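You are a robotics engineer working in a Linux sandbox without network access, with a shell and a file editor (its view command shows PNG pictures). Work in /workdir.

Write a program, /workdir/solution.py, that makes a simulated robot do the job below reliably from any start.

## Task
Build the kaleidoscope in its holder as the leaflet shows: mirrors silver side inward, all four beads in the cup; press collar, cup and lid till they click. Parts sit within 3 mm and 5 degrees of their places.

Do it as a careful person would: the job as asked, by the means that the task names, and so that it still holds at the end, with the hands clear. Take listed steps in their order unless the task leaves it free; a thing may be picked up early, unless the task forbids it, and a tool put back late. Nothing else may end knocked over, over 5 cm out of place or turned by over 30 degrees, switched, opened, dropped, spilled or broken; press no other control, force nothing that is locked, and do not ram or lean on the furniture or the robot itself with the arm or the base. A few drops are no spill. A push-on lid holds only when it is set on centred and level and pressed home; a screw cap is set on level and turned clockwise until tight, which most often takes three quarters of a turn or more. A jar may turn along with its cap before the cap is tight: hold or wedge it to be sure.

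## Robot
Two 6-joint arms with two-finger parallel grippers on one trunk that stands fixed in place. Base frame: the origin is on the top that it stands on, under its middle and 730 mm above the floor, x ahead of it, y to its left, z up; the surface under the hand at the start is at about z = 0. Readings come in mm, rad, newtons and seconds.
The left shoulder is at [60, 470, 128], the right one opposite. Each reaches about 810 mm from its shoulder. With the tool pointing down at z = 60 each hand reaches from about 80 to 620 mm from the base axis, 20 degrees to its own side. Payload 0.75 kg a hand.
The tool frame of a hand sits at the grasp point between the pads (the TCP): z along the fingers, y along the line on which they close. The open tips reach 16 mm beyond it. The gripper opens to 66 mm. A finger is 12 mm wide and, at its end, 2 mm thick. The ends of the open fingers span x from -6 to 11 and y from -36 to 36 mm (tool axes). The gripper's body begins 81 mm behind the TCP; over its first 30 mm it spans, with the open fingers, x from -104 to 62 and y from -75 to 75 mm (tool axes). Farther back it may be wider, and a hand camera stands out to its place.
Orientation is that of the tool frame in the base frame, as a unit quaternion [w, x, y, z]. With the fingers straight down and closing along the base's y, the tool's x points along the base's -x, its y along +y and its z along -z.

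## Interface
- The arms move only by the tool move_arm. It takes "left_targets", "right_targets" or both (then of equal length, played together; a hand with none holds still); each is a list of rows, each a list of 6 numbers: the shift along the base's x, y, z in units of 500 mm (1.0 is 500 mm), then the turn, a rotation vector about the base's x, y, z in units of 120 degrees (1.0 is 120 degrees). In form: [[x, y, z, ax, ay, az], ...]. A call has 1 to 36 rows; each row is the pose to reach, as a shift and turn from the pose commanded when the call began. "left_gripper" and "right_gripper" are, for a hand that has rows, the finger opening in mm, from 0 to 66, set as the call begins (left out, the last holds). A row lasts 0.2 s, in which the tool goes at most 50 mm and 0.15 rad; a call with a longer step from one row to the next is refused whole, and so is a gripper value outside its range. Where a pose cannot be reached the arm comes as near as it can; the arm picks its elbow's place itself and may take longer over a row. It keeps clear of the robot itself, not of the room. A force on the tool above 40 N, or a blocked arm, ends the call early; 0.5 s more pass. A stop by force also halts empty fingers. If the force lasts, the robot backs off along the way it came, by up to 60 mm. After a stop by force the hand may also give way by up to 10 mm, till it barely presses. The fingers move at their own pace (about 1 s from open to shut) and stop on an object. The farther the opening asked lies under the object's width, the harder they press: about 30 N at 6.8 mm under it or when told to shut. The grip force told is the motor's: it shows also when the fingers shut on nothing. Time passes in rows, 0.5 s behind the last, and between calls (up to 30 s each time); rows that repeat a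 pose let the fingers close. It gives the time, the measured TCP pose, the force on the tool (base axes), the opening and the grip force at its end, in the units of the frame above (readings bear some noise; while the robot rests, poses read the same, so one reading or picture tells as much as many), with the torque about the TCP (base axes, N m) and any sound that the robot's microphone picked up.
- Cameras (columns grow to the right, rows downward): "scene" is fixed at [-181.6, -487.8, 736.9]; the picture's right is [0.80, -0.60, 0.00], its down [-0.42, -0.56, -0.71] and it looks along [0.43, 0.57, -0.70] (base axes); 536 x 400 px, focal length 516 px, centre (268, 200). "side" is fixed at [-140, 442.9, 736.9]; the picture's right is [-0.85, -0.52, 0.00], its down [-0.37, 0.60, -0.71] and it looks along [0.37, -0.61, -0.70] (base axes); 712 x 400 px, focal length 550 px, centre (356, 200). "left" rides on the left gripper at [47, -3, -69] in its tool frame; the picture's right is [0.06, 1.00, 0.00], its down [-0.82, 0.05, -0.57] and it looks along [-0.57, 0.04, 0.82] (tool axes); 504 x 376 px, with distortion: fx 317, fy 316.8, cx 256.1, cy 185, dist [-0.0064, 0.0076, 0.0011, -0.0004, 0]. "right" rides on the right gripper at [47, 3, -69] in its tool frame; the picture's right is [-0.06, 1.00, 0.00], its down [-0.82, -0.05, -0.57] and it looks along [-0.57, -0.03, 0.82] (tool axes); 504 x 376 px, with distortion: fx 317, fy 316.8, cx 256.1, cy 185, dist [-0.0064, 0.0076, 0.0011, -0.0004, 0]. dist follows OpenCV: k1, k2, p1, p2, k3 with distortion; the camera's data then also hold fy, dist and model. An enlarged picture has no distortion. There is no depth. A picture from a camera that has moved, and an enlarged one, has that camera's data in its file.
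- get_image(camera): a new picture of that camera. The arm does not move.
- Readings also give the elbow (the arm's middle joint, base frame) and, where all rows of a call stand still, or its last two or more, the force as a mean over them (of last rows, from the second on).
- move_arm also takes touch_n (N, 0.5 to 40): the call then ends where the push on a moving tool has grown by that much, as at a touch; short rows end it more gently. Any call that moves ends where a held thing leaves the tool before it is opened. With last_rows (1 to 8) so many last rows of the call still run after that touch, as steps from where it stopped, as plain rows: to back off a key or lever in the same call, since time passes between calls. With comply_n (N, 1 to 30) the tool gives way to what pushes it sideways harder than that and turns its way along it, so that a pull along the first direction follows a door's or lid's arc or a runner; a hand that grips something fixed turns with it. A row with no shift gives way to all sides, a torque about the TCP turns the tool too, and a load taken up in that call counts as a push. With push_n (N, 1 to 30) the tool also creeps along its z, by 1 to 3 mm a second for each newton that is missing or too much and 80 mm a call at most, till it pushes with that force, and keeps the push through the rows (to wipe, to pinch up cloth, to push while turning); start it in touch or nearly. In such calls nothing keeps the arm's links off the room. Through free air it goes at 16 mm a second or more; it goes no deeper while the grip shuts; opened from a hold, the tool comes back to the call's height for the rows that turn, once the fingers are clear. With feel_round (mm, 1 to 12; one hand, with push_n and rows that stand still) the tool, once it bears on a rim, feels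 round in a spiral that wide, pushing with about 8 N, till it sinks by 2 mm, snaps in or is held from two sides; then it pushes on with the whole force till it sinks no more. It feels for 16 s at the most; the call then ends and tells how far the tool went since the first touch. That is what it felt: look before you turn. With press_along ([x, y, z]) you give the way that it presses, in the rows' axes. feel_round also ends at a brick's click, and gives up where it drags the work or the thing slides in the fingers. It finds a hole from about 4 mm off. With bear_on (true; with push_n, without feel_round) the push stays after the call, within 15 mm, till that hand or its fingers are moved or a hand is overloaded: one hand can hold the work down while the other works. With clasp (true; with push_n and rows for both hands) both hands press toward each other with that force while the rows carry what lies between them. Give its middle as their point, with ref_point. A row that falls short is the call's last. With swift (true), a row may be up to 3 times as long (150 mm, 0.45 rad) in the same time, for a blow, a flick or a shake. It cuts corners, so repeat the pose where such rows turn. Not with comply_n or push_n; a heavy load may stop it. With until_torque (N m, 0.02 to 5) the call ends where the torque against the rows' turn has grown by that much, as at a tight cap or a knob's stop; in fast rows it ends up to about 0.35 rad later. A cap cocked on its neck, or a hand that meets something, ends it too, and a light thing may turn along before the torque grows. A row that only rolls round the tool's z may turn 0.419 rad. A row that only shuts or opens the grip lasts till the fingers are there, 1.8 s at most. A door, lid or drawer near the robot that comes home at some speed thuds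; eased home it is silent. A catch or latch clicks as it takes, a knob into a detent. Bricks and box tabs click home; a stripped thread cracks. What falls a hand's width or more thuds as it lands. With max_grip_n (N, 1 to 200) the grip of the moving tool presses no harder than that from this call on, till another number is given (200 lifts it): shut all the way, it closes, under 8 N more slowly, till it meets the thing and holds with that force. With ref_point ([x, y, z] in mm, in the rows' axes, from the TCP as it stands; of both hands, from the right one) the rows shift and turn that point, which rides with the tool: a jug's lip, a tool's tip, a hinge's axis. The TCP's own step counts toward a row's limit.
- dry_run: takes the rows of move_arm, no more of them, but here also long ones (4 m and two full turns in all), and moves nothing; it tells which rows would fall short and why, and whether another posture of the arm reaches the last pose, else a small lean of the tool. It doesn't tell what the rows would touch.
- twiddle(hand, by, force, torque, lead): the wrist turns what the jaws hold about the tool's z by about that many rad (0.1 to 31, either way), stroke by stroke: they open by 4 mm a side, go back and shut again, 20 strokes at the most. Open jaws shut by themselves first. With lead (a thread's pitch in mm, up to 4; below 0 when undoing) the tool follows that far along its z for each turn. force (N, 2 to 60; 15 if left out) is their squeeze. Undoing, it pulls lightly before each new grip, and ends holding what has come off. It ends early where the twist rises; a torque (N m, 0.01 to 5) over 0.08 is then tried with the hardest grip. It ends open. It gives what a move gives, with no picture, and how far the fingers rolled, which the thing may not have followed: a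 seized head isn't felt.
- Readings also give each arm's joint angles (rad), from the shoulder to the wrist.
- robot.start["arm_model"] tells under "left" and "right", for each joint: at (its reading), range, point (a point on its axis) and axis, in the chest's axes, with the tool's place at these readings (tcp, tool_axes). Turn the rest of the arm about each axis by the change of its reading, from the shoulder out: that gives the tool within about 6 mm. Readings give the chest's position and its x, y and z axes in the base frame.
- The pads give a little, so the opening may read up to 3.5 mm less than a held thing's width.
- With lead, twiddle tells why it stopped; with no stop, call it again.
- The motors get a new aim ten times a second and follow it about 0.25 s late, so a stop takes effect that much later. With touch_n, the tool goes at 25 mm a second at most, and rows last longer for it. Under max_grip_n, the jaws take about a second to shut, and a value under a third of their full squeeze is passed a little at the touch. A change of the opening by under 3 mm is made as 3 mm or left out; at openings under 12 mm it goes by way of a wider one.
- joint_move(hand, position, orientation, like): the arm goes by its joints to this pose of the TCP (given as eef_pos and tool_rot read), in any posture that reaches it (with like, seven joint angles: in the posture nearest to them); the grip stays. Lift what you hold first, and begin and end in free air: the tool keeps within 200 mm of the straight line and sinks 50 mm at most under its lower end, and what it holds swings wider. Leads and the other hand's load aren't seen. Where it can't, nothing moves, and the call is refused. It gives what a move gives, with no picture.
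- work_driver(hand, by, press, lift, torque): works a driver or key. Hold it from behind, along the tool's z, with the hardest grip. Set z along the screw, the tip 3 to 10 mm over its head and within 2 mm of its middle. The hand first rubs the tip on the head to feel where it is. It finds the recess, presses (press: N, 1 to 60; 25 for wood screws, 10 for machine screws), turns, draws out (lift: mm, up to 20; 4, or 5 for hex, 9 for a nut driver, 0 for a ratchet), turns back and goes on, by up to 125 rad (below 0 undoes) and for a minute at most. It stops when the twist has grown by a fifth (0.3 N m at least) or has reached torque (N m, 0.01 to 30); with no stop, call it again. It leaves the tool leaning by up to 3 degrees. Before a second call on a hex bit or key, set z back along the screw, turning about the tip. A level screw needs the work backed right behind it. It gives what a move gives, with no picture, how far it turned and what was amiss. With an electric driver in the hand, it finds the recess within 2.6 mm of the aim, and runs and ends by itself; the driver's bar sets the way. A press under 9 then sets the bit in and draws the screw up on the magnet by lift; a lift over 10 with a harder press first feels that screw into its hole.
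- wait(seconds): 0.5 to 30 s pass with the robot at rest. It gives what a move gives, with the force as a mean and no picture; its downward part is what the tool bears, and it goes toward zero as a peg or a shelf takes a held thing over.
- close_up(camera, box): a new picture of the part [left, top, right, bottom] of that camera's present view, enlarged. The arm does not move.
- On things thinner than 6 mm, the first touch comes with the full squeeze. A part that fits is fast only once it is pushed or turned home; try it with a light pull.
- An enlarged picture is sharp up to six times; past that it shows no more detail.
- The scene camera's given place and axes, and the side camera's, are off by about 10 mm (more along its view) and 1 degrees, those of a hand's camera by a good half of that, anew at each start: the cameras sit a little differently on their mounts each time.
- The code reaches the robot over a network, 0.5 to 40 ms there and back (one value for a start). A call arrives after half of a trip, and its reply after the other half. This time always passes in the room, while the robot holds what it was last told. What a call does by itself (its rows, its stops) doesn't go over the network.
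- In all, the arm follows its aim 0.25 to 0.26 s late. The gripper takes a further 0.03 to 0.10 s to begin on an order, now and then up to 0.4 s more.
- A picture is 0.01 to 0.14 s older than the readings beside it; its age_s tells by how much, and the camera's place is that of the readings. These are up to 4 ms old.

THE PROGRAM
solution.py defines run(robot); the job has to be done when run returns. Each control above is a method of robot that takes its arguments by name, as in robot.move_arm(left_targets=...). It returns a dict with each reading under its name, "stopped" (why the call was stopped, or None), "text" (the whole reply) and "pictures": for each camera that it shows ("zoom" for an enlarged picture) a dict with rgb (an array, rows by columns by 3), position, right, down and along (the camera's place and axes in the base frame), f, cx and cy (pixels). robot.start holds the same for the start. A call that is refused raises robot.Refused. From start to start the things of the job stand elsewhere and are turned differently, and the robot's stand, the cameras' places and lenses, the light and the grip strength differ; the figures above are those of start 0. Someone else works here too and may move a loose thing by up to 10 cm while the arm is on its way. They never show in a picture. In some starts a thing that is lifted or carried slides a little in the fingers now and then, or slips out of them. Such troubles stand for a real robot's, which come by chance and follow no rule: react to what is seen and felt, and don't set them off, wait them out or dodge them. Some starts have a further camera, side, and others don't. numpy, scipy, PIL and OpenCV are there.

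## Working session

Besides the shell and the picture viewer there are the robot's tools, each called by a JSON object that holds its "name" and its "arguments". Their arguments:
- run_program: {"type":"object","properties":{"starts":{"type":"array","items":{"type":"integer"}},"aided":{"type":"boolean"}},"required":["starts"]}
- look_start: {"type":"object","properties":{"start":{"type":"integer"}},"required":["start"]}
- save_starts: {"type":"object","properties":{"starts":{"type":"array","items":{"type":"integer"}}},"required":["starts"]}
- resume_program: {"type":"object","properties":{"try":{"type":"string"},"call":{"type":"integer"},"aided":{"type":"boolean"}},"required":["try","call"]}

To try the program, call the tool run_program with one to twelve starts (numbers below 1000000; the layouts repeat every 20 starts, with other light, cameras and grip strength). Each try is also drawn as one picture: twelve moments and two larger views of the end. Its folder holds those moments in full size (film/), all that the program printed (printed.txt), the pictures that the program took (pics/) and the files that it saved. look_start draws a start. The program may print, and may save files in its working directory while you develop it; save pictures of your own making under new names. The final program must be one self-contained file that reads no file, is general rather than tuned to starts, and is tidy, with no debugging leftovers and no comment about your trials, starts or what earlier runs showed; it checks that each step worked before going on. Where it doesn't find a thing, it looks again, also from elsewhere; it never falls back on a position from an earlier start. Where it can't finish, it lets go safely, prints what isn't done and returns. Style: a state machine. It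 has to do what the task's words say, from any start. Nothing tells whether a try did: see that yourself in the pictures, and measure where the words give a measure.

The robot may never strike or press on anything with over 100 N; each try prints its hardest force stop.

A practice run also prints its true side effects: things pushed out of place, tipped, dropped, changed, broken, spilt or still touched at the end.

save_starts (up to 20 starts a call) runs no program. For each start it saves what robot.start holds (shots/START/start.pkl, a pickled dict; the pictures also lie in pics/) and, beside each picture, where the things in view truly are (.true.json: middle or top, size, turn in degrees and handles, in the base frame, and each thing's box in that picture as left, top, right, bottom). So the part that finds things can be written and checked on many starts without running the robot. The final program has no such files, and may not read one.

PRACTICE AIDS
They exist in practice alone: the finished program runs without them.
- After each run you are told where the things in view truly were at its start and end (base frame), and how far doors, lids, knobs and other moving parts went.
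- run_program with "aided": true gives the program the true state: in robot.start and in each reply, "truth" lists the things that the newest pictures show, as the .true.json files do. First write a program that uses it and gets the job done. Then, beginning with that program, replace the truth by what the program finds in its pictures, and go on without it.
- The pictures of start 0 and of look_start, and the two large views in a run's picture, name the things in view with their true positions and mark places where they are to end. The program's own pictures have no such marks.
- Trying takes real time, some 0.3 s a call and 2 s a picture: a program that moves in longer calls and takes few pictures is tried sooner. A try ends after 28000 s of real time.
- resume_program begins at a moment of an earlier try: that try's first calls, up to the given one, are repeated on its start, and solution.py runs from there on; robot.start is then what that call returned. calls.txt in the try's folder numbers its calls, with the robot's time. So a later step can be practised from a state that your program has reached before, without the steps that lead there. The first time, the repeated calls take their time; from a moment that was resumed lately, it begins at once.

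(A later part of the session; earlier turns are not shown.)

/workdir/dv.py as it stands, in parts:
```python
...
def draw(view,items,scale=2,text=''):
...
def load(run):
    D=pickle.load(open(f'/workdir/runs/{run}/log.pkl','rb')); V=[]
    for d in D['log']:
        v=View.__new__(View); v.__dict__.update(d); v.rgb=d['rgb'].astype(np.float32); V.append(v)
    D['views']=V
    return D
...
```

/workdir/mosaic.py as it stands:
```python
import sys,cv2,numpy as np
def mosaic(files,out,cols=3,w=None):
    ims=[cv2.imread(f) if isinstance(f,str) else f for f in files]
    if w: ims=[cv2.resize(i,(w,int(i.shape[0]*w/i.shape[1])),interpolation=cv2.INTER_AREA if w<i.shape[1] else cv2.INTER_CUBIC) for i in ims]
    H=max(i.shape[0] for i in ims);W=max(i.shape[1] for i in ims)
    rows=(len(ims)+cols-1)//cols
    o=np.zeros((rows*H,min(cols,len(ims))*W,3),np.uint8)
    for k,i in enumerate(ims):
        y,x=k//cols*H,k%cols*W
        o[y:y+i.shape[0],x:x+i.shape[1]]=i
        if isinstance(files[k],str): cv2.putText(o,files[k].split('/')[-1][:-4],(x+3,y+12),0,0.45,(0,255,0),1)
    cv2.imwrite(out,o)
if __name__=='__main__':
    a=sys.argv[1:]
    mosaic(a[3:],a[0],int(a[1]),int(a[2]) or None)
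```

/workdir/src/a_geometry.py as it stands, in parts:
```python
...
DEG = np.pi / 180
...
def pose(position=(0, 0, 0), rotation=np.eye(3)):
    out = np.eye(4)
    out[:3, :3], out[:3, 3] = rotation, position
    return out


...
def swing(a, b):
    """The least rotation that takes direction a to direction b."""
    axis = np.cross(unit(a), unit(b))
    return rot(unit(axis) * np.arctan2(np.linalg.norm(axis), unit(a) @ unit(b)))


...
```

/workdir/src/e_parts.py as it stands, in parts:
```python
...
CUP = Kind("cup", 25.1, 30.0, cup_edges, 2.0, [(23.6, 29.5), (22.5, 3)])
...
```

```bash
cd /workdir; cat src/b_edges.py; cat dev/trace.py
```

```text
# ---------------------------------------------------------------- fitting edge models to pictures

# Samples of a model's edges: place, direction, a vector across the edge, and the least change of
# log colour that is expected across it (a direction in RGB, zero for any change).
Edges = namedtuple("Edges", "point along across colour tag")
Fit = namedtuple("Fit", "pose info found share error")

BLUER = np.array([-1.0, 0.0, 1.0])
BRIGHTER = np.ones(3) / 3
ANY = np.zeros(3)


def join(parts):
    return Edges(*(np.concatenate(column) for column in zip(*parts)))


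def pick(edges, keep):
    return Edges(*(column[keep] for column in edges))


def make_edges(point, along, across, colour, tag):
    spread = [np.broadcast_to(np.asarray(v, float), point.shape) for v in (along, across, colour)]
    return Edges(point, *spread, np.full(len(point), tag))


def line(a, b, across, colour=ANY, step=4.0, tag=0):
    a, b = np.asarray(a, float), np.asarray(b, float)
    count = max(2, int(np.linalg.norm(b - a) / step))
    share = (np.arange(count)[:, None] + 0.5) / count
    return make_edges(a + share * (b - a), unit(b - a), across, colour, tag)


def ring(radius, z, colour=ANY, count=72, tag=0):
    out = heading((np.arange(count) + 0.5) * 2 * np.pi / count)
    return make_edges(radius * out + z * Z, np.cross(Z, out), out, colour, tag)


def faces_eye(edges, eye):
    return np.sum((eye - edges.point) * edges.across, 1) > 0


def cylinder_outline(radius, low, high, eye, colour=ANY, count=72, step=3.0, tag=0):
    """The outline of an upright cylinder seen from above: far top rim, near foot and flanks."""
    top, foot = ring(radius, high, colour, count, tag), ring(radius, low, colour, count, tag + 1)
    parts = [pick(top, ~faces_eye(top, eye)), pick(foot, faces_eye(foot, eye))]
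    distance = np.hypot(eye[0], eye[1])
    if distance > 1.15 * radius:
        for side in (-1, 1):
            out = heading(np.arctan2(eye[1], eye[0]) + side * np.arccos(radius / distance))
            parts.append(line(radius * out + low * Z, radius * out + high * Z, out, colour, step, tag + 2))
    return join(parts)


def box_outline(low, high, eye, colour, count=24, blank=None):
    """The border of a box's faces that the eye sees; the face with the normal blank does not count."""
    middle, half = (np.asarray(high, float) + low) / 2, (np.asarray(high, float) - low) / 2
    normals = np.r_[np.eye(3), -np.eye(3)]
    shown = [(eye - middle) @ n > half @ np.abs(n) and not np.array_equal(n, blank) for n in normals]
    parts = []
    for face, face_shown in zip(normals, shown):
        for beside, beside_shown in zip(normals, shown):
            if face_shown and not beside_shown and face @ beside == 0:
                centre, along = middle + half * (face + beside), half * np.cross(face, beside)
                if along.any():
                    parts.append(line(centre - along, centre + along, beside, colour, max(0.6, 2 * np.linalg.norm(along) / count)))
    return join(parts)


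def behind_cylinder(points, eye, centre, radius, low, high):
    """Which points an upright cylinder hides from the eye."""
    ray = eye - points
    rise = np.where(np.abs(ray[:, 2]) < 1e-6, 1e-6, ray[:, 2])
    ends = np.sort([(low - points[:, 2]) / rise, (high - points[:, 2]) / rise], 0).clip(0, 1)
    start = points[:, :2] - np.asarray(centre)[:2]
    nearest = -np.sum(start * ray[:, :2], 1) / np.maximum(np.sum(ray[:, :2] ** 2, 1), 1e-9)
    passing = start + nearest.clip(*ends)[:, None] * ray[:, :2]
    return (ends[1] > ends[0]) & (np.linalg.norm(passing, axis=1) < radius)


def behind_box(points, eye, low, high):
    ray = eye - points
    ray = np.where(np.abs(ray) < 1e-6, 1e-6, ray)
    ends = np.sort([(np.asarray(low) - points) / ray, (np.asarray(high) - points) / ray], 0)
    return np.maximum(ends[0].max(1), 0) < np.minimum(ends[1].min(1), 1)


class View:
    """A picture without distortion, and the pose of its camera (x right, y down, z along)."""

    def __init__(self, picture):
        rgb = picture["rgb"]
        self.f, self.cx, self.cy = picture["f"], picture["cx"], picture["cy"]
        if picture.get("dist") is not None:
            lens = np.array([[self.f, 0, self.cx], [0, picture["fy"], self.cy], [0, 0, 1]])
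            ideal = np.array([[self.f, 0, self.cx], [0, self.f, self.cy], [0, 0, 1]])
            maps = cv2.initUndistortRectifyMap(lens, np.array(picture["dist"]), None, ideal,
                                               rgb.shape[1::-1], cv2.CV_32FC1)
            rgb = cv2.remap(rgb, *maps, cv2.INTER_LINEAR, borderMode=cv2.BORDER_REPLICATE)
        self.rgb = rgb.astype(np.float32)
        self.height, self.width = rgb.shape[:2]
        axes = np.array([picture[k] for k in ("right", "down", "along")]).T
        self.pose = pose(picture["position"], Rotation.from_matrix(axes).as_matrix())
        self.free = np.ones(rgb.shape[:2], np.uint8)

    def pixels(self, local):
        """Pixels of points given in the camera's axes; a pixel's middle has whole numbers."""
        depth = np.maximum(local[..., 2:], 1.0)
        return self.f * local[..., :2] / depth + (self.cx - 0.5, self.cy - 0.5)

    def project(self, points):
        return self.pixels(carry(inv(self.pose), points))

    def rays(self, pixels):
        flat = (np.asarray(pixels, float) - (self.cx - 0.5, self.cy - 0.5)) / self.f
        return unit(np.concatenate([flat, np.ones_like(flat[..., :1])], -1)) @ self.pose[:3, :3].T

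    def on_level(self, pixels, z):
        rays = self.rays(pixels)
        return self.pose[:3, 3] + rays * (z - self.pose[2, 3]) / np.minimum(rays[..., 2:], -1e-3)

    def sees(self, pixels, margin=3):
        u, v = pixels[..., 0], pixels[..., 1]
        inside = (u > margin) & (u < self.width - 1 - margin) & (v > margin) & (v < self.height - 1 - margin)
        rows, columns = v.clip(0, self.height - 1).astype(int), u.clip(0, self.width - 1).astype(int)
        return inside & (self.free[rows, columns] > 0)


def sample(image, pixels):
    flat = np.asarray(pixels, np.float32).reshape(-1, pixels.shape[-2], 2)
    out = [cv2.remap(image, some, None, cv2.INTER_LINEAR, borderMode=cv2.BORDER_REPLICATE)
           for some in np.array_split(flat, len(flat) // 30000 + 1)]
    return np.concatenate(out).reshape(pixels.shape[:-1] + image.shape[2:])


def log_colour(rgb):
    return np.log(np.maximum(rgb, 0) + 12)


def edges_in_view(model, place, view):
    """The model's edge samples that the view shows, with their pixels and normals there."""
    local = inv(view.pose) @ place
    edges = model(inv(local)[:3, 3])
    points = carry(local, edges.point)
    pixels = view.pixels(points)
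    along = view.pixels(carry(local, edges.point + 0.1 * edges.along)) - pixels
    across = view.pixels(carry(local, edges.point + 0.1 * edges.across)) - pixels
    normals = unit(along)[:, ::-1] * (1, -1)
    normals *= np.where(np.sum(normals * across, 1) < 0, -1, 1)[:, None]
    keep = (points[:, 2] > 15) & view.sees(pixels) & (np.linalg.norm(along, axis=1) * points[:, 2] > 0.015 * view.f)
    return pick(edges, keep), pixels[keep], normals[keep]


def edge_candidates(view, edges, pixels, normals, reach, contrast, most=4):
    """Offsets along each normal, in pixels, of the steps in the picture that may be that edge."""
    reach = int(np.ceil(reach)) + 4
    offsets = np.arange(-reach, reach + 1.0)
    beside = np.arange(-3, 4.0)[:, None, None, None] * (normals[:, ::-1] * (1, -1))[:, None]
    spots = pixels[:, None] + offsets[:, None] * normals[:, None]
    profile = sample(view.rgb, spots + beside).mean(0)
    slope = np.zeros_like(profile)
    slope[:, 2:-2] = (2 * (profile[:, 3:-1] - profile[:, 1:-3]) + profile[:, 4:] - profile[:, :-4]) / 3
    size = np.linalg.norm(slope, axis=2) / np.sqrt(3)
    change = log_colour(profile[:, 6:] + profile[:, 5:-1]) - log_colour(profile[:, :-6] + profile[:, 1:-5])
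    fitting = np.where(edges.colour.any(1)[:, None], np.sum(change * edges.colour[:, None], 2), 1.0)
    middle, before, after = size[:, 3:-3], size[:, 2:-4], size[:, 4:-2]
    peak = (middle > before) & (middle >= after) & (middle > contrast) & (fitting > 0.012 * contrast)
    peak &= view.sees(spots[:, 3:-3])
    strength = np.where(peak, np.sqrt(middle) * np.minimum(fitting, 0.3), 0)
    where = offsets[3:-3] + 0.5 * (before - after) / np.minimum(before - 2 * middle + after, -1e-6)
    best = np.argsort(-strength, 1)[:, :most]
    strength = np.take_along_axis(strength, best, 1)
    return np.take_along_axis(where, best, 1), strength / np.maximum(strength[:, :1], 1e-9)


def edge_rows(view, place, points, normals):
    """Each sample's pixel position along its normal, and its slope with a nudge of the pose."""
    arms = points @ place[:3, :3].T
    local = carry(inv(view.pose), arms + place[:3, 3])
    pull = np.c_[normals, -np.sum(normals * local[:, :2], 1) / local[:, 2]] * view.f / local[:, 2:]
    pull = pull @ view.pose[:3, :3].T
    return np.sum(view.pixels(local) * normals, 1), np.c_[pull, np.cross(arms, pull)]


def fit_pose(model, views, guess, prior, reaches=(8, 3), contrast=6.0, anchor=None):
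    """The pose at which a model's edges lie best on those of the views.

    model gives the edges seen from an eye in its own axes; prior is the information on anchor.
    """
    place, anchor = guess, guess if anchor is None else anchor
    info, misses = prior, np.zeros(0)
    for reach in reaches:
        seen = []
        for view in views:
            edges, pixels, normals = edges_in_view(model, place, view)
            if len(pixels):
                offsets, strength = edge_candidates(view, edges, pixels, normals, reach, contrast)
                seen.append((view, edges.point, normals, offsets + np.sum(pixels * normals, 1)[:, None], strength))
        if not seen:
            return Fit(place, prior, 0, 0.0, np.inf)
        for blur in np.geomspace(reach / 2, max(0.6, reach / 5), 5):
            info, pull, misses = prior.copy(), prior @ gap(anchor, place), []
            for view, points, normals, targets, strength in seen:
                at, rows = edge_rows(view, place, points, normals)
                off = targets - at[:, None]
                belief = strength * np.exp(-0.5 * (off / blur) ** 2)
                belief /= belief.sum(1, keepdims=True) + 0.03
                scale = 1 / max(blur, 1.0) ** 2
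                info += scale * rows.T @ (rows * belief.sum(1)[:, None])
                pull += scale * rows.T @ np.sum(belief * off, 1)
                misses.append(np.where(strength > 0, np.abs(off), np.inf).min(1))
            place = nudged(place, np.linalg.solve(info, pull))
    misses = np.concatenate(misses)
    close = misses[misses < 1.2]
    error = float(np.sqrt(np.mean(close ** 2))) if len(close) else np.inf
    return Fit(place, info - prior, len(close), len(close) / len(misses), error)


def slope_maps(view, blur):
    """The slopes of log colour to the right and downward."""
    smooth = log_colour(cv2.GaussianBlur(view.rgb, (0, 0), blur))
    return [cv2.Sobel(smooth, cv2.CV_32F, *order, scale=blur * 2.5 / 8) for order in ((1, 0), (0, 1))]


def aim_candidates(model, place, view, span, twist, count=3):
    """Turns of the camera, up to span across its view and twist about it, that match the model best."""
    edges, pixels, normals = edges_in_view(model, place, view)
    if len(pixels) < 20:
        return []
    keep = np.unique(np.linspace(0, len(pixels) - 1, 220).astype(int))
    edges, normals = pick(edges, keep), normals[keep]
    local = carry(inv(view.pose) @ place, edges.point)
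    across = np.arange(-span, span + 1e-6, 3.0 / view.f)
    turns = np.stack(np.meshgrid(across, across, np.arange(-twist, twist + 1e-6, 1.25 * DEG)), -1).reshape(-1, 3)
    maps, scores = slope_maps(view, 2.5), []
    for some in np.array_split(turns, len(turns) // 2000 + 1):
        spots = view.pixels(np.einsum("tij,nj->tni", Rotation.from_rotvec(some).as_matrix(), local))
        change = sum(np.einsum("tnc,nc->tn", sample(m, spots), edges.colour * normals[:, [k]]) for k, m in enumerate(maps))
        scores.append(np.sum(change.clip(-0.1, 0.3) * view.sees(spots), 1))
    scores, out = np.concatenate(scores), []
    for _ in range(count):
        best = turns[np.argmax(scores)]
        out.append(view.pose @ pose(rotation=rot(-best)))
        scores[np.linalg.norm((turns - best) * (1, 1, 0.4), axis=1) < 12 / view.f] = -np.inf
    return out


# ================= dev tracing
import pickle, time, traceback
np.set_printoptions(precision=2,suppress=True,linewidth=200)
_F=open('log.txt','w'); VIEWS=[]; JOB=[None]; STOP_AFTER=globals().get('STOP_AFTER'); TRUTH=[None]; NOTES=[]
def L(*a): print(' '.join(' '.join(str(x).split()) for x in a),file=_F,flush=True)
def P6(p): return 'None' if p is None else f'{p[:3,3]} z{p[:2,2]/DEG} yaw {np.arctan2(p[1,0],p[0,0])/DEG:.1f}'
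def wrap(owner,name,after):
    f=getattr(owner,name)
    def g(*a,**k):
        r=f(*a,**k); after(r,*a,**k); return r
    g.__name__=name
    setattr(owner,name,g)
N=[0]
def F(arm): return np.array(arm.reply.get(arm.hand+'_mean force',arm.reply[arm.hand+'_contact_force'])).round(0)
def _read(r,arm,reply):
    N[0]+=1
    if reply.get('heard') or reply.get('stopped'): L('. !',reply.get('heard'),reply.get('stopped'),'F',F(arm),'w',arm.opening)
    if reply.get('stopped'): NOTES.append(f"{JOB[0].now}:{JOB[0].part and JOB[0].part.name}:{reply['stopped'][:40]}")
wrap(Arm,'read',_read)
def _send(r,arm,places,hold=1,**o):
    if 'push_n' in o: L('. push',o['push_n'],'F',F(arm),'tip',P6(arm.tip()),'w',arm.opening)
wrap(Arm,'send',_send)
wrap(Arm,'line_to',lambda r,arm,t,*a,**o:L('. line',t[:3,3].round(1),'err',gap(arm.tip(),t)[:3].round(1),(gap(arm.tip(),t)[3:]/DEG).round(1),'F',F(arm)))
FOLLOW=[]
_follow=Arm.follow
def follow(arm,postures):
    j0=arm.joints.copy(); lag=arm.lag.copy(); _follow(arm,postures)
    FOLLOW.append(dict(hand=arm.hand,state=JOB[0].now,j0=j0,path=np.array(postures),j1=arm.joints.copy(),cmd=arm.commanded_joints(),lag=lag,F=F(arm),slope=arm.true.forward(arm.joints)[1]))
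Arm.follow=follow
_settle=Arm.settle
def settle(arm,t,p,w,tol,rounds=12):
    n=N[0]; e0=carry(arm.tip(),p)-carry(t,p); _settle(arm,t,p,w,tol,rounds)
    if N[0]>n: L('. settle',N[0]-n,e0.round(1),'->',(carry(arm.tip(),p)-carry(t,p)).round(1))
Arm.settle=settle
wrap(Arm,'grip',lambda r,arm,o,**k:L('. grip',o,'->',arm.opening,arm.reply[arm.hand+'_grasp_force']))
NAMES={'mirror':'mirror strip','collar':'tube collar','cup':'bead cup','lid':'frosted lid','bead':'faceted bead'}
class Spy:
    def __init__(s,r): s.r=r; s.start=r.start; s.Refused=r.Refused
    def __getattr__(s,n):
        f=getattr(s.r,n)
        def g(*a,**k):
            out=f(*a,**k)
            if n in('get_image','close_up'): TRUTH[0]=out.get('truth')
            return out
        return g
def things(t): return (t.get('things',t) if isinstance(t,dict) else t) or []
ORIGIN=[None]
def TR(part,place=None):
    if not TRUTH[0] or ORIGIN[0] is None: return ''
    c=[(np.array(t['centre'])-ORIGIN[0],t) for t in things(TRUTH[0]) if t['name']==NAMES[part.kind.name]]
    if place is not None and c:
        m=carry(place,Z*part.kind.height/2); d,t=min(c,key=lambda x:np.linalg.norm(x[0]-m))
        return f"| true {d} yaw {t.get('yaw')} tilt {t.get('tilt')} est-true {(m-d).round(1)}"
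    return '| true '+' '.join(f"{d} tilt {t.get('tilt')};" for d,t in c)
def TUBE():
    c=[t for t in things(TRUTH[0] or []) if t['name']=='kaleidoscope tube']
    return f"tube {np.array(c[0]['centre'])-ORIGIN[0]} {c[0]['yaw']} {c[0]['tilt']}" if c and ORIGIN[0] is not None else ''
_fh=fit_held
def fit_held(kind,views,held):
    r=_fh(kind,views,held)
    if r is None: L('. NOFIT'); NOTES.append('nofit:'+kind.name)
    elif np.abs(gap(r,held)[:3]).max()>3: NOTES.append(f'slid:{kind.name}{gap(r,held)[:3].round(0)}')
    return r
fit_held=fit_held
_learn=Arm.learn_from
def learn_from(arm,view,capped=False):
    b=view.pose@inv(arm.mount); f=_learn(arm,view,capped); g=gap(view.pose@inv(arm.mount),b)
    j=JOB[0]; view.hand=arm.hand; view.capped=capped; view.mount=arm.mount; view.held=j.held; view.part=j.part and j.part.name; view.state=getattr(j,'now',''); view.truth=TRUTH[0]
    VIEWS.append(view); L(f'. learn v{len(VIEWS)-1}',f and (f.found,round(f.share,2)),g[:3].round(1),(g[3:]/DEG).round(1)); return f
Arm.learn_from=learn_from
def _held(r,j,watched): VIEWS[-1].found=r; VIEWS[-1].tip=j.arm.tip(); L('. held',P6(r),TR(j.part,None if r is None else j.arm.tip()@r))
wrap(Job,'find_held',_held)
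def _again(r,j,p,vs): vs[-1].place=r; L('. again',p.name,P6(r),TR(p,r))
wrap(Job,'find_again',_again)
def _seated(r,j,p,v): v.place=r; L('. seated',p.name,P6(r),TR(p,r),TUBE())
wrap(Job,'find_seated',_seated)
wrap(Job,'find',lambda r,j,p,vs:L('. find',p.name,P6(r)))
def _state(name):
    f=getattr(Job,name)
    def g(j):
        j.now=name; L(f'{name} {j.part.name if j.part else ""} {j.arm.hand if j.arm else ""} t={j.arm.reply["clock"] if j.arm else 0:.0f} n={N[0]}')
        if name=='push_home': NOTES.append(f'{name}:{j.part.name}')
        if name in('look_around','recover'): NOTES.append(f'{name}:{j.part and j.part.name}')
        r=f(j)
        if STOP_AFTER and STOP_AFTER(j,r): return None
        return r
    g.__name__=name; setattr(Job,name,g)
import inspect
for _n,_f in list(vars(Job).items()):
    if _n in 'calibrate find_parts look_around choose approach take carry_over aim insert press release drop_in check recover finish give_up push_home set_down look_closer'.split(): _state(_n)
_init=Job.__init__
def init(j,robot): JOB[0]=j; j.now=''; _init(j,robot)
Job.__init__=init
_run=run
def run(robot):
    t0=time.time(); tube=[t for t in things(robot.start.get('truth') or []) if t['name']=='kaleidoscope tube']
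    if tube: ORIGIN[0]=np.array(tube[0]['centre'])*(1,1,0)
    else: ORIGIN[0]=np.array([183.,40,0])
    try: _run(Spy(robot))
    except Exception: print(traceback.format_exc()[-500:]); L(traceback.format_exc())
    j=JOB[0]
    print('built',sum(p.built for p in j.parts),''.join(str(p.tries) for p in j.parts),f'{time.time()-t0:.0f}s',' '.join(NOTES)[:300])
    log=[]
    for v in VIEWS: d=dict(v.__dict__); d['rgb']=v.rgb.round().astype(np.uint8); log.append(d)
    pickle.dump(dict(log=log,follow=FOLLOW,start=dict(robot.start),arms={a.hand:dict(mount=a.mount,terms=a.true.terms,stand=a.true.stand,seen=a.true.seen,rest=a.true.rest) for a in j.arms}),open('log.pkl','wb'))

def TRACE_RELEASE(stays,fits):
    L('. free?',stays.found,P6(stays.pose),[(f.found,f.pose[:3,3].round(1)) for f in fits],TR(JOB[0].part,stays.pose))
    if stays.found<=0.9*max(f.found for f in fits): NOTES.append('cling:'+JOB[0].part.name)

def _stopped_init(e,*a):
    Exception.__init__(e,*a); L('. STOPPED',*a); NOTES.append('stop('+str(a[0])[:22]+')')
Stopped.__init__=_stopped_init
wrap(Arm,'may_follow',lambda r,arm,p:r or (L('. dry run refused',arm.hand,P6(JOB[0].grasp.pick)),NOTES.append('dry')))
```

```bash
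cd /workdir; ls runs | tail -20; tail -40 runs/023_start225/log.txt; tail -15 runs/023_start225/calls.txt
```

```text
020_start209
021_start200
021_start202
021_start207
021_start209
021_start210
021_start212
021_start213
021_start214
021_start215
021_start216
022_start200
023_start200
023_start210
023_start217
023_start218
023_start219
023_start221
023_start223
023_start225
. settle 8 [-0.3 -1.3 1. ] -> [ 0.2 0.3 -0. ]
insert collar left t=255 n=143
. line [ 0.2 -0.7 113.6] err [ 0.5 -1. 1.1] [-0.3 -0.1 0.1] F [ 1. -1. 4.]
press collar left t=256 n=144
. push 9 F [ 1. -1. 11.] tip [ 1.43 -4.87 112.97] z[ 1.85 -6.61] yaw 104.8 w 55.5
. push 14 F [ 1. -1. 16.] tip [ 1.67 -6.1 112.77] z[ 1.96 -7.07] yaw 104.8 w 55.5
. push 18 F [ 0. -0. 20.] tip [ 1.79 -6.5 112.11] z[ 2.05 -7.42] yaw 104.7 w 55.5
. ! snap None F [-1. 2. 23.] w 55.2
. push 22 F [-1. 2. 23.] tip [ 1.4 -8.49 109.61] z[ 2.2 -8.05] yaw 104.5 w 55.2
release collar left t=266 n=149
. grip 66 -> 66.0 0.1
. line [ 0.2 -0.7 108.7] err [-0.4 -0.2 0.7] [-0.2 0.1 0.3] F [-3. 10. -2.]
. line [ 0.2 -0.7 116.7] err [ 0.6 0.4 -1.8] [ 0.6 0. -0.3] F [ 0. -0. -5.]
. learn v45 None [0. 0. 0.] [ 0. 0. -0.]
. free? 254 [-0.01 0.5 95.05] z[ 0.07 -0.1 ] yaw -0.0 [(75, array([-2.8, 1.7, 97.1])), (84, array([ 2.9, 1.6, 97. ]))] | true [ 0. 0. 112.] yaw -37.0 tilt 0 est-true [0. 0.5 1.1]
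check collar left t=270 n=152
. line [ 0.8 -0.3 170. ] err [-0.4 -0.3 -1.6] [-0. -0. -0.] F [ 0. -2. -6.]
. line [ -3. 11.6 170. ] err [-0.1 -0.9 1.1] [-0.2 -0. 0. ] F [-2. 6. -1.]
. grip 66 -> 66.0 0.1
. learn v46 (236, 0.54) [-0. -0. 0.] [ 0. -0. -0.]
. seated collar [-0.34 0.7 95.16] z[-0.19 -0.24] yaw -0.0 | true [ 0. 0. 112.] yaw -37.0 tilt 0 est-true [-0.4 0.6 1.2] tube [ 0. 0. 58.] -89.0 0
choose collar left t=276 n=156
. line [ -3. 10.7 190. ] err [ 0.2 0.2 -1.7] [0.1 0. 0. ] F [-2. 7. -5.]
. dry run refused right [ 91.42 -34.89 25.75] z[-8.91 5.97] yaw 19.1
. dry run refused right [ 91.37 -34.75 25.77] z[-10.09 8.76] yaw 28.5
. dry run refused right [ 91.72 -34.85 26.11] z[-3.24 7.88] yaw 18.2
. dry run refused left [ 91.01 -35.51 25.43] z[-15.27 -6.05] yaw -29.8
. dry run refused right [ 91.65 -34.69 26.15] z[-4.79 11.56] yaw 27.2
approach cup right t=217 n=158
. grip 62.0 -> 62.1 0.1
. line [124.5 -34.3 94. ] err [ 0.2 0.3 -0.2] [-0.1 -0.1 0.4] F [0. 1. 4.]
. learn v47 (71, 0.73) [ 1.1 -2.7 2. ] [ 0.2 -0.5 -0.2]
. again cup None | true [ 90. -35. 24.] tilt 26;
. find cup [187.2 309.35 0.04] z[-0.02 -0.17] yaw -0.0
choose cup right t=291 n=161
give_up cup right t=291 n=161
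finish right t=291 n=161
. line [125.8 -36.6 171.2] err [ 0.4 -0.2 -4.2] [-0.3 0.1 -0.3] F [ 0. 1. -5.]
. line [126.2 -36.8 171.2] err [-0.1 -0.3 -3.4] [-0. 0. 0.] F [ 0. 1. -5.]
. line [126.1 -37.1 171.2] err [-0.1 0.3 -2.4] [ 0.1 0. -0.1] F [ 0. 2. -4.]
211 281.7 s move_arm
212 281.8 s dry_run
213 282.2 s dry_run
214 282.7 s dry_run
215 282.9 s dry_run
216 283.6 s dry_run
217 284.0 s dry_run
218 285.9 s move_arm
219 289.5 s move_arm
220 291.2 s move_arm
221 291.2 s get_image
222 294.5 s move_arm
223 295.4 s move_arm
224 296.3 s move_arm
225 299.9 s move_arm
```

```bash
cd /workdir; cat dv.py; grep -n "find " runs/023_start225/log.txt; ls runs/023_start225 runs/023_start225/pics | head -30
```

```text
import glob,pickle,sys,time,os
for f in sorted(glob.glob('/workdir/src/[a-y]_*.py')): exec(compile(open(f).read(),f,'exec'))
np.set_printoptions(precision=2,suppress=True,linewidth=200)
from mosaic import mosaic
def draw(view,items,scale=2,text=''):
    im=cv2.resize(view.rgb.clip(0,255).astype(np.uint8)[:,:,::-1],None,fx=scale,fy=scale,interpolation=cv2.INTER_CUBIC)
    for model,place in items:
        e,px,n=edges_in_view(model,place,view)
        if len(px)==0: continue
        off,st=edge_candidates(view,e,px,n,3,3.0)
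        miss=np.where(st>0,np.abs(off),9).min(1)
        for p,m in zip(px,miss):
            cv2.circle(im,tuple(np.round(((p+.5)*scale-.5)*16).astype(int)),12,(0,255,0) if m<1.2 else (0,0,255),-1,cv2.LINE_AA,4)
    cv2.putText(im,text,(3,28),0,0.5,(0,255,255),1)
    return im
def bundle(builder,G,names,groups,iters=(5,3,2,2),prior=None,contrast=6.0,extra=False,verbose=True):
    """groups: list of [views, place]; builder(eye,g). Refines G[names] and each place."""
    prior=weights(30,5*DEG) if prior is None else prior
    for reach in iters:
        n=len(names)+(3 if extra else 0); H=np.eye(n)*0.05; b=np.zeros(n); tags={}; fits=[]
        for gr in groups:
            f=fit_pose(lambda eye:builder(eye,G),gr[0],gr[1],prior,(reach,2),contrast); gr[1]=f.pose; fits.append(f)
            RR=[];DD=[];OO=[];WW=[]
            for v in gr[0]:
                e,px,nm=edges_in_view(lambda eye:builder(eye,G),gr[1],v)
                if len(px)==0: continue
                off,st=edge_candidates(v,e,px,nm,reach,contrast)
                k=np.argmax(st*np.exp(-.5*(off/(reach/1.5))**2),1); o=off[np.arange(len(k)),k]; ok=st[np.arange(len(k)),k]>0
                at,rows=edge_rows(v,gr[1],e.point,nm); D=np.zeros((len(at),n))
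                for j,name in enumerate(names):
                    g=dict(G); g[name]+=1e-5
                    e2,px2,_=edges_in_view(lambda eye:builder(eye,g),gr[1],v)
                    if len(px2)==len(px): D[:,j]=np.sum((px2-px)*nm,1)/1e-5
                if extra: D[:,-3]=np.sum((px-(v.cx,v.cy))*nm,1)/100; D[:,-2:]=nm
                D[np.abs(D).max(1)>1e3]=0
                w=ok/(1+(o/(reach/3))**2)**2
                RR.append(rows);DD.append(D);OO.append(o);WW.append(w)
                for t,a,c in zip(e.tag,o,ok): tags.setdefault(t,[]).append(a if c else np.nan)
            if not RR: continue
            rows,D,o,w=map(np.concatenate,(RR,DD,OO,WW))
            A=np.linalg.inv(rows.T@(rows*w[:,None])+prior); C=D.T@(rows*w[:,None])
            H+=D.T@(D*w[:,None])-C@A@C.T; b+=D.T@(w*o)-C@A@(rows.T@(w*o))
        d=np.linalg.solve(H,b)
        for j,name in enumerate(names): G[name]+=d[j]
    if verbose:
        sd=0.4*np.sqrt(np.diag(np.linalg.inv(H)))
        print(' '.join(f'{k}={G[k]:.2f}({s:.2f})' for k,s in zip(names,sd)), d[len(names):])
        print(' '.join(f'{t}:n{len(a)},{np.mean(np.abs(a)<1.2):.2f},{np.nanmedian(a):+.2f},{np.nanmedian(np.abs(a)):.2f}|' for t,a in sorted(tags.items())))
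    return fits
def load(run):
    D=pickle.load(open(f'/workdir/runs/{run}/log.pkl','rb')); V=[]
    for d in D['log']:
        v=View.__new__(View); v.__dict__.update(d); v.rgb=d['rgb'].astype(np.float32); V.append(v)
    D['views']=V
    return D
def ortho(v,origin,ax,ay,half,res,gain=1.0,grid=5):
    hx,hy=np.broadcast_to(half,2)
    a=np.arange(-hx,hx,1/res); b=np.arange(-hy,hy,1/res)
    P=np.array(origin,float)+a[None,:,None]*np.array(ax,float)-b[:,None,None]*np.array(ay,float)
    im=(255*(sample(v.rgb,v.project(P))*gain/255).clip(0,1)**0.7).astype(np.uint8)[:,:,::-1].copy()
    for g in np.arange(-(hx//grid)*grid,hx,grid):
        for h in np.arange(-(hy//grid)*grid,hy,grid):
            cv2.circle(im,(int((g+hx)*res),int((h+hy)*res)),2 if g==0 or h==0 else 1,(0,255,0),-1)
    return im
class Fake:
    def __init__(s,start): s.start=start
def recal(D,model=None):
    """relearn both arms from all wide views, tube views first; re-place all views"""
    arms={}
    for h in('left','right'):
        a=Arm(Fake(D['start']),h); d=D['arms'][h]; a.mount=d['mount']; a.true.stand=d['stand']; arms[h]=a
        vs=[v for v in D['views'] if v.hand==h and v.width==504 and v.f<330]
        vs=vs[1:]+vs[:1]
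        for v in vs:
            a.place_view(v); a.learn_from(v)
        for v in D['views']:
            if v.hand==h: a.place_view(v)
    D['A']=arms
    return D
def truth_of(D,name):
    O=np.array([t for t in D['truth'] if t['name']=='kaleidoscope tube'][0]['centre'])*(1,1,0)
    return [(np.array(t['centre'])-O,t) for t in D['truth'] if t['name']==name]
def plot(panels,out='pics/m.png',cols=3,size=(480,320)):
    ims=[]
    for title,x,y,*c in panels:
        x,y=np.array(x,float),np.array(y,float); W,H=size; im=np.full((H,W,3),255,np.uint8); c=c[0] if c else np.zeros(len(x),int)
        x0,x1,y0,y1=x.min(),x.max()+1e-9,y.min(),y.max()+1e-9
        U=lambda a:int(40+(a-x0)/(x1-x0)*(W-50)); V=lambda b:int(H-20-(b-y0)/(y1-y0)*(H-40))
        for lo,hi,ax in((x0,x1,0),(y0,y1,1)):
            st=10**np.floor(np.log10((hi-lo)/2)); st*=1 if (hi-lo)/st<9 else 2
            for g in np.arange(np.ceil(lo/st)*st,hi,st):
                col=(120,)*3 if abs(g)<1e-9 else (220,)*3
                if ax: cv2.line(im,(40,V(g)),(W,V(g)),col); cv2.putText(im,f'{g:.3g}',(0,V(g)+4),0,.38,(0,0,0))
                else: cv2.line(im,(U(g),0),(U(g),H-20),col); cv2.putText(im,f'{g:.3g}',(U(g)-8,H-6),0,.38,(0,0,0))
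        pal=[(200,0,0),(0,0,220),(0,150,0),(0,140,220),(160,0,160),(120,120,0)]
        for a,b,k in zip(x,y,c): cv2.circle(im,(U(a),V(b)),2,pal[int(k)%6],-1)
        cv2.putText(im,title,(45,14),0,.5,(0,0,0)); ims.append(im)
    mosaic(ims,out,cols)
RUNS=[f'008_start{s}' for s in range(100,110)]+[f'009_start{s}' for s in range(110,120)]
13:. find collar [-26.23 238.78 8.58] z[ 0.12 20.17] yaw -0.4
14:. find lid [ 60.04 -188.91 11.99] z[-0.19 -0.06] yaw -0.0
15:. find cup [ 83.53 -35.2 11.38] z[25.09 0.09] yaw -0.0
16:. find red bead [-45.36 83.16 12. ] z[0. 0.] yaw 0.0
17:. find green bead [-105.59 -176.03 12. ] z[0. 0.] yaw 0.0
18:. find orange bead [ 18.79 -130.9 12. ] z[0. 0.] yaw 0.0
19:. find purple bead [ -32.14 -179.2 12. ] z[0. 0.] yaw 0.0
20:. find mirror 1 [29.61 74.9 12.23] z[0.31 0.26] yaw -0.0
21:. find mirror 2 [ 30.11 135.28 11.81] z[0.02 0.12] yaw -0.2
22:. find mirror 3 [ 29.45 195.24 11.68] z[0.31 0.29] yaw -0.5
225:. find cup [187.2 309.35 0.04] z[-0.02 -0.17] yaw -0.0
runs/023_start225:
calls.txt
film
film.png
log.pkl
log.txt
pics
printed.txt
solution.py

runs/023_start225/pics:
000_left.json
000_left.png
000_right.json
000_right.png
000_scene.json
000_scene.png
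000_side.json
000_side.png
006_scene.json
006_scene.png
009_right.json
009_right.png
011_right.json
011_right.png
014_right.json
014_right.png
016_right.json
016_right.png
019_right.json
```

```bash
cd /workdir; cat > /tmp/x.py <<'E'
from dv import *
D=load('023_start225'); V=D['views']
p=pose((83.53,-35.2,11.38),swing(Z,(np.sin(25.09*DEG),0,np.cos(25.09*DEG))))
ims=[draw(V[47],[(CUP.edges,p)],2,'47'),draw(V[47],[(kit_edges,np.eye(4))],2,'47')]
mosaic(ims,'pics/m.png',2)
E
python3 - < /tmp/x.py
```

```text
(no output)
```

View /workdir/pics/m.png

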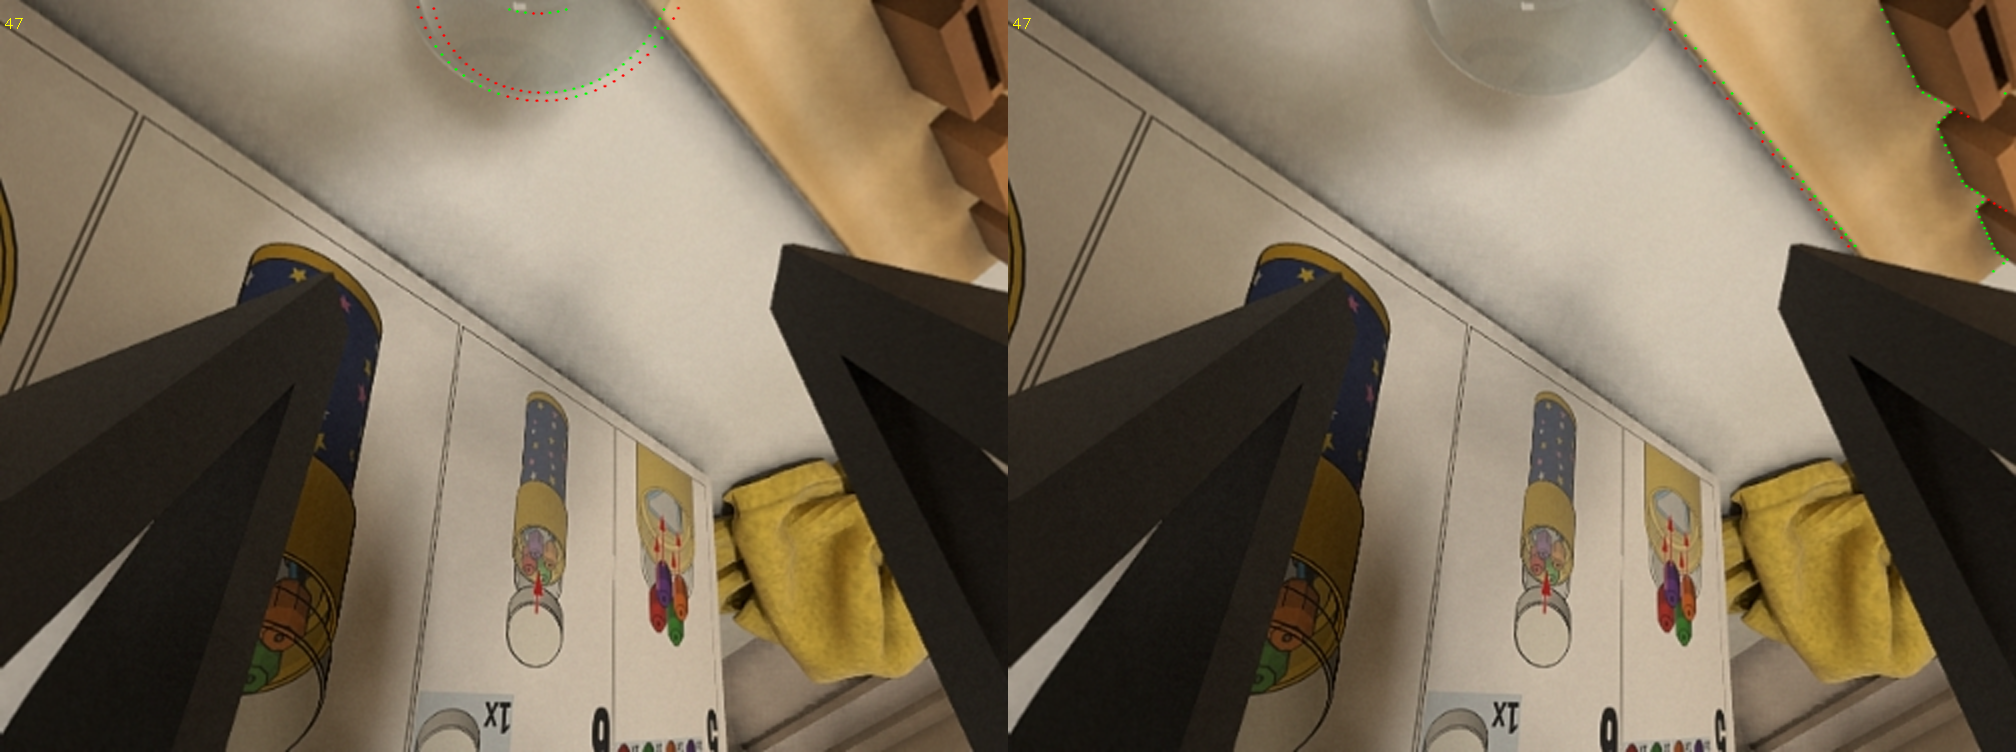

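```bash
cd /workdir; for s in 219 223; do echo == $s; grep -n -E "orange|dry run" runs/023_start$s/log.txt | cut -c1-150 | head -70; done
```

```text
== 219
18:. find orange bead [-16.74 77.93 12. ] z[0. 0.] yaw 0.0
173:. dry run refused left [-66.22 196.81 29.01] z[-0.02 -0.54] yaw 180.0
174:. dry run refused left [-66.22 196.81 29.01] z[-0.02 -0.54] yaw -170.0
175:. dry run refused left [-66.22 196.81 29.01] z[-0.02 -0.54] yaw -160.0
176:. dry run refused left [-66.22 196.81 29.01] z[-0.02 -0.54] yaw -150.0
177:. dry run refused left [-66.22 196.81 29.01] z[-0.02 -0.54] yaw -140.0
178:. dry run refused left [-66.22 196.81 29.01] z[-0.02 -0.54] yaw -130.0
179:. dry run refused left [-66.22 196.81 29.01] z[-0.02 -0.54] yaw -120.0
180:. dry run refused left [-66.22 196.81 29.01] z[-0.02 -0.54] yaw -110.0
181:. dry run refused left [-66.22 196.81 29.01] z[-0.02 -0.54] yaw -100.0
357:approach orange bead left t=398 n=260
361:. again orange bead [-16.45 79.78 12. ] z[0. 0.] yaw 0.0 | true [-17. 78. 20.] yaw -79.0 tilt 0 est-true [ 0.6 1.8 -0.5]
364:. again orange bead None | true [ 11. 0. 132.] tilt 0; [ -1. -12. 132.] tilt 0; [-17. 78. 20.] tilt 0; [68. 11. 20.] tilt 0;
365:. find orange bead [28.1 74.52 12. ] z[0. 0.] yaw 0.0
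366:choose orange bead left t=450 n=265
368:. dry run refused left [28.1 73.67 16.37] z[ -0. -17.71] yaw -90.0
369:. dry run refused left [28.1 73.86 15.9 ] z[ -0. -11.91] yaw -90.0
370:. dry run refused left [27.99 73.87 15.9 ] z[ -2.07 -11.73] yaw -100.0
371:. dry run refused left [28.1 73.56 16.83] z[ -0. -23.3] yaw -90.0
372:. dry run refused left [27.95 73.68 16.37] z[ -3.07 -17.44] yaw -100.0
373:. dry run refused left [28.1 73.52 17.27] z[ -0. -28.65] yaw -90.0
374:approach orange bead left t=454 n=266
378:. again orange bead None | true [ 11. 0. 132.] tilt 0; [ -1. -12. 132.] tilt 0; [-17. 78. 20.] tilt 0; [68. 11. 20.] tilt 0;
381:. again orange bead [36.63 53.71 12. ] z[0. 0.] yaw 0.0 | true [68. 11. 20.] yaw -150.0 tilt 0 est-true [-31.4 42.7 -0.5]
382:choose orange bead left t=463 n=270
384:approach orange bead left t=466 n=271
388:. again orange bead None | true [ 11. 0. 132.] tilt 0; [ -1. -12. 132.] tilt 0; [-17. 78. 20.] tilt 0; [68. 11. 20.] tilt 0;
391:. again orange bead [46.24 75.83 12. ] z[0. 0.] yaw 0.0 | true [-17. 78. 20.] yaw -79.0 tilt 0 est-true [63.2 -2.2 -0.5]
392:choose orange bead left t=473 n=275
394:approach orange bead left t=477 n=276
398:. again orange bead None | true [ 11. 0. 132.] tilt 0; [ -1. -12. 132.] tilt 0; [-17. 78. 20.] tilt 0; [68. 11. 20.] tilt 0;
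401:. again orange bead None | true [ 11. 0. 132.] tilt 0; [ -1. -12. 132.] tilt 0; [-17. 78. 20.] tilt 0; [68. 11. 20.] tilt 0;
402:. find orange bead None
403:choose orange bead left t=486 n=280
404:look_around orange bead left t=486 n=280
418:find_parts orange bead right t=528 n=294
420:. find orange bead [-16.95 78.21 12. ] z[0. 0.] yaw 0.0
422:choose orange bead right t=528 n=294
423:approach orange bead left t=510 n=295
427:. again orange bead [-16.54 78.03 12. ] z[0. 0.] yaw 0.0 | true [-17. 78. 20.] yaw -79.0 tilt 0 est-true [ 0.5 0. -0.5]
430:. again orange bead [-16.59 78.17 12. ] z[0. 0.] yaw 0.0 | true [-17. 78. 20.] yaw -79.0 tilt 0 est-true [ 0.4 0.2 -0.5]
431:take orange bead left t=544 n=299
439:carry_over orange bead left t=554 n=308
444:aim orange bead left t=563 n=312
455:drop_in orange bead left t=576 n=326
457:check orange bead left t=578 n=327
463:. seated orange bead [ -3.84 9.5 123.9 ] z[0. 0.] yaw 0.0 | true [ -4. 12. 132.] yaw 172.0 tilt 0 est-true [ 0.2 -2.5 -0.6] tube [ 0. 0. 58.] -89.
464:choose orange bead left t=584 n=330
502:. seated orange bead [ -2.09 13.31 123.9 ] z[0. 0.] yaw 0.0 | true [ -1. 13. 132.] yaw 172.0 tilt 0 est-true [-1.1 0.3 -0.6] tube [ 0. 0. 58.] -89
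== 223
18:. find orange bead [-2.76 65.14 12. ] z[0. 0.] yaw 0.0
178:. dry run refused left [-84.35 229.95 29.08] z[-0.11 -0. ] yaw 180.0
179:. dry run refused left [-84.35 229.95 29.08] z[-0.11 -0. ] yaw -170.0
180:. dry run refused left [-84.35 229.95 29.08] z[-0.11 -0. ] yaw -160.0
181:. dry run refused left [-84.35 229.95 29.08] z[-0.11 -0. ] yaw -150.0
182:. dry run refused left [-84.35 229.95 29.08] z[-0.11 -0. ] yaw -140.0
183:. dry run refused left [-84.35 229.95 29.08] z[-0.11 -0. ] yaw -130.0
184:. dry run refused left [-84.35 229.95 29.08] z[-0.11 -0. ] yaw -120.0
185:. dry run refused left [-84.35 229.95 29.08] z[-0.11 -0. ] yaw -110.0
285:. dry run refused left [-49.77 69.97 15.44] z[ 5.9 -1.04] yaw -10.0
286:. dry run refused left [-49.71 69.53 15.9 ] z[ 7.66 -9.13] yaw -50.0
287:. dry run refused left [-49.81 69.46 15.9 ] z[ 5.96 -10.32] yaw -60.0
365:approach orange bead left t=452 n=270
369:. again orange bead None | true [ 10. -6. 133.] tilt 54; [ 8. 11. 132.] tilt 90; [-3. 65. 20.] tilt 0; [ -50. -129. 20.] tilt 0;
372:. again orange bead None | true [ 10. -6. 133.] tilt 54; [ 8. 11. 132.] tilt 90; [-3. 65. 20.] tilt 0; [ -50. -129. 20.] tilt 0;
373:. find orange bead None
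374:choose orange bead left t=468 n=275
375:look_around orange bead left t=468 n=275
389:find_parts orange bead right t=512 n=290
391:. find orange bead [-2.48 65.13 12. ] z[0. 0.] yaw 0.0
393:choose orange bead right t=512 n=290
394:approach orange bead left t=494 n=291
398:. again orange bead None | true [ 10. -6. 133.] tilt 54; [ 8. 11. 132.] tilt 90; [-3. 65. 20.] tilt 0; [ -50. -129. 20.] tilt 0;
401:. again orange bead [-3.01 65.61 12. ] z[0. 0.] yaw 0.0 | true [-3. 65. 20.] yaw -38.0 tilt 0 est-true [-0. 0.6 -0.5]
402:take orange bead left t=528 n=295
408:carry_over orange bead left t=535 n=301
413:aim orange bead left t=542 n=304
423:drop_in orange bead left t=550 n=312
425:check orange bead left t=552 n=313
431:. seated orange bead [ -9.78 -3.57 123.9 ] z[0. 0.] yaw 0.0 | true [-10. -2. 132.] yaw 161.0 tilt 90 est-true [ 0.2 -1.6 -0.6] tube [ 0. 0. 58.] -
432:choose orange bead left t=557 n=316
472:. seated orange bead [-10.86 -5. 123.9 ] z[0. 0.] yaw 0.0 | true [-10. -5. 132.] yaw 166.0 tilt 90 est-true [-0.9 -0. -0.6] tube [ 0. 0. 58.] -89.
```

```bash
cd /workdir; sed -n '357,365p;374,381p' runs/023_start219/log.txt | grep learn;  sed -n '365,373p;394,401p' runs/023_start223/log.txt | grep learn; cat dev/beads_data.py
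```

```text
. learn v70 (160, 0.95) [0.9 1.6 0. ] [-0.1 -0.1 0.2]
. learn v71 (118, 0.97) [-0.2 0.2 0. ] [-0.2 -0. 0.3]
. learn v72 (188, 0.85) [1.1 0.3 0.1] [ 0.5 -0. 0. ]
. learn v73 (150, 0.79) [0.4 0.2 0.2] [ 0. -0.3 0.1]
. learn v70 (99, 0.96) [-1.5 -0.8 -0.1] [ 0.3 0. -0.3]
. learn v71 (74, 0.95) [-0.2 -0. -0.3] [ 0.1 -0. -0.2]
. learn v82 (101, 0.86) [ 0.2 0.1 -0.9] [ 0. -0.4 -0.2]
. learn v83 (96, 0.95) [-0.1 -0. -0.1] [-0.2 -0.2 -0.2]
from dv import *
import glob
out=[]
for run in sorted(os.path.basename(os.path.dirname(p)) for p in glob.glob('runs/*/log.pkl')):
    if run<'010': continue
    try: D=load(run)
    except Exception as e: print(run,e); continue
    vs=D['views']
    if not vs or getattr(vs[0],'truth',None) is None: continue
    T=lambda v:(v.truth.get('things',v.truth) if isinstance(v.truth,dict) else v.truth) or []
    tube=[t for v in vs for t in T(v) if t['name']=='kaleidoscope tube']
    O=np.array(tube[0]['centre'])*(1,1,0); O=np.array([183.,40 if O[1]>15 else -10,0])
    n=0
    for k,v in enumerate(vs):
        b=[np.array(t['centre'])-O for t in T(v) if t['name']=='faceted bead']
        if v.width!=504 or v.f>330 or not hasattr(v,'state'): continue
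        if v.state in('calibrate',) or (v.part and 'bead' in v.part and v.state in('approach','check')):
            out.append(dict(run=run,k=k,state=v.state,part=v.part,beads=b,view=dict(v.__dict__,rgb=v.rgb.astype(np.uint8),truth=None))); n+=1
    print(run,n,end='; ')
pickle.dump(out,open('/tmp/beads.pkl','wb'))
print(T(vs[0])[0])
```

```bash
cd /workdir; cat > /tmp/x.py <<'E'
from dv import *
ims=[]
for run,ks in (('023_start219',(70,71,73)),('023_start223',(70,71,82))):
    V=load(run)['views']
    for k in ks: ims.append(draw(V[k],[],1,f'{run[-3:]} {k}'))
mosaic(ims,'pics/m.png',3)
E
python3 - < /tmp/x.py
```

```text
(no output)
```

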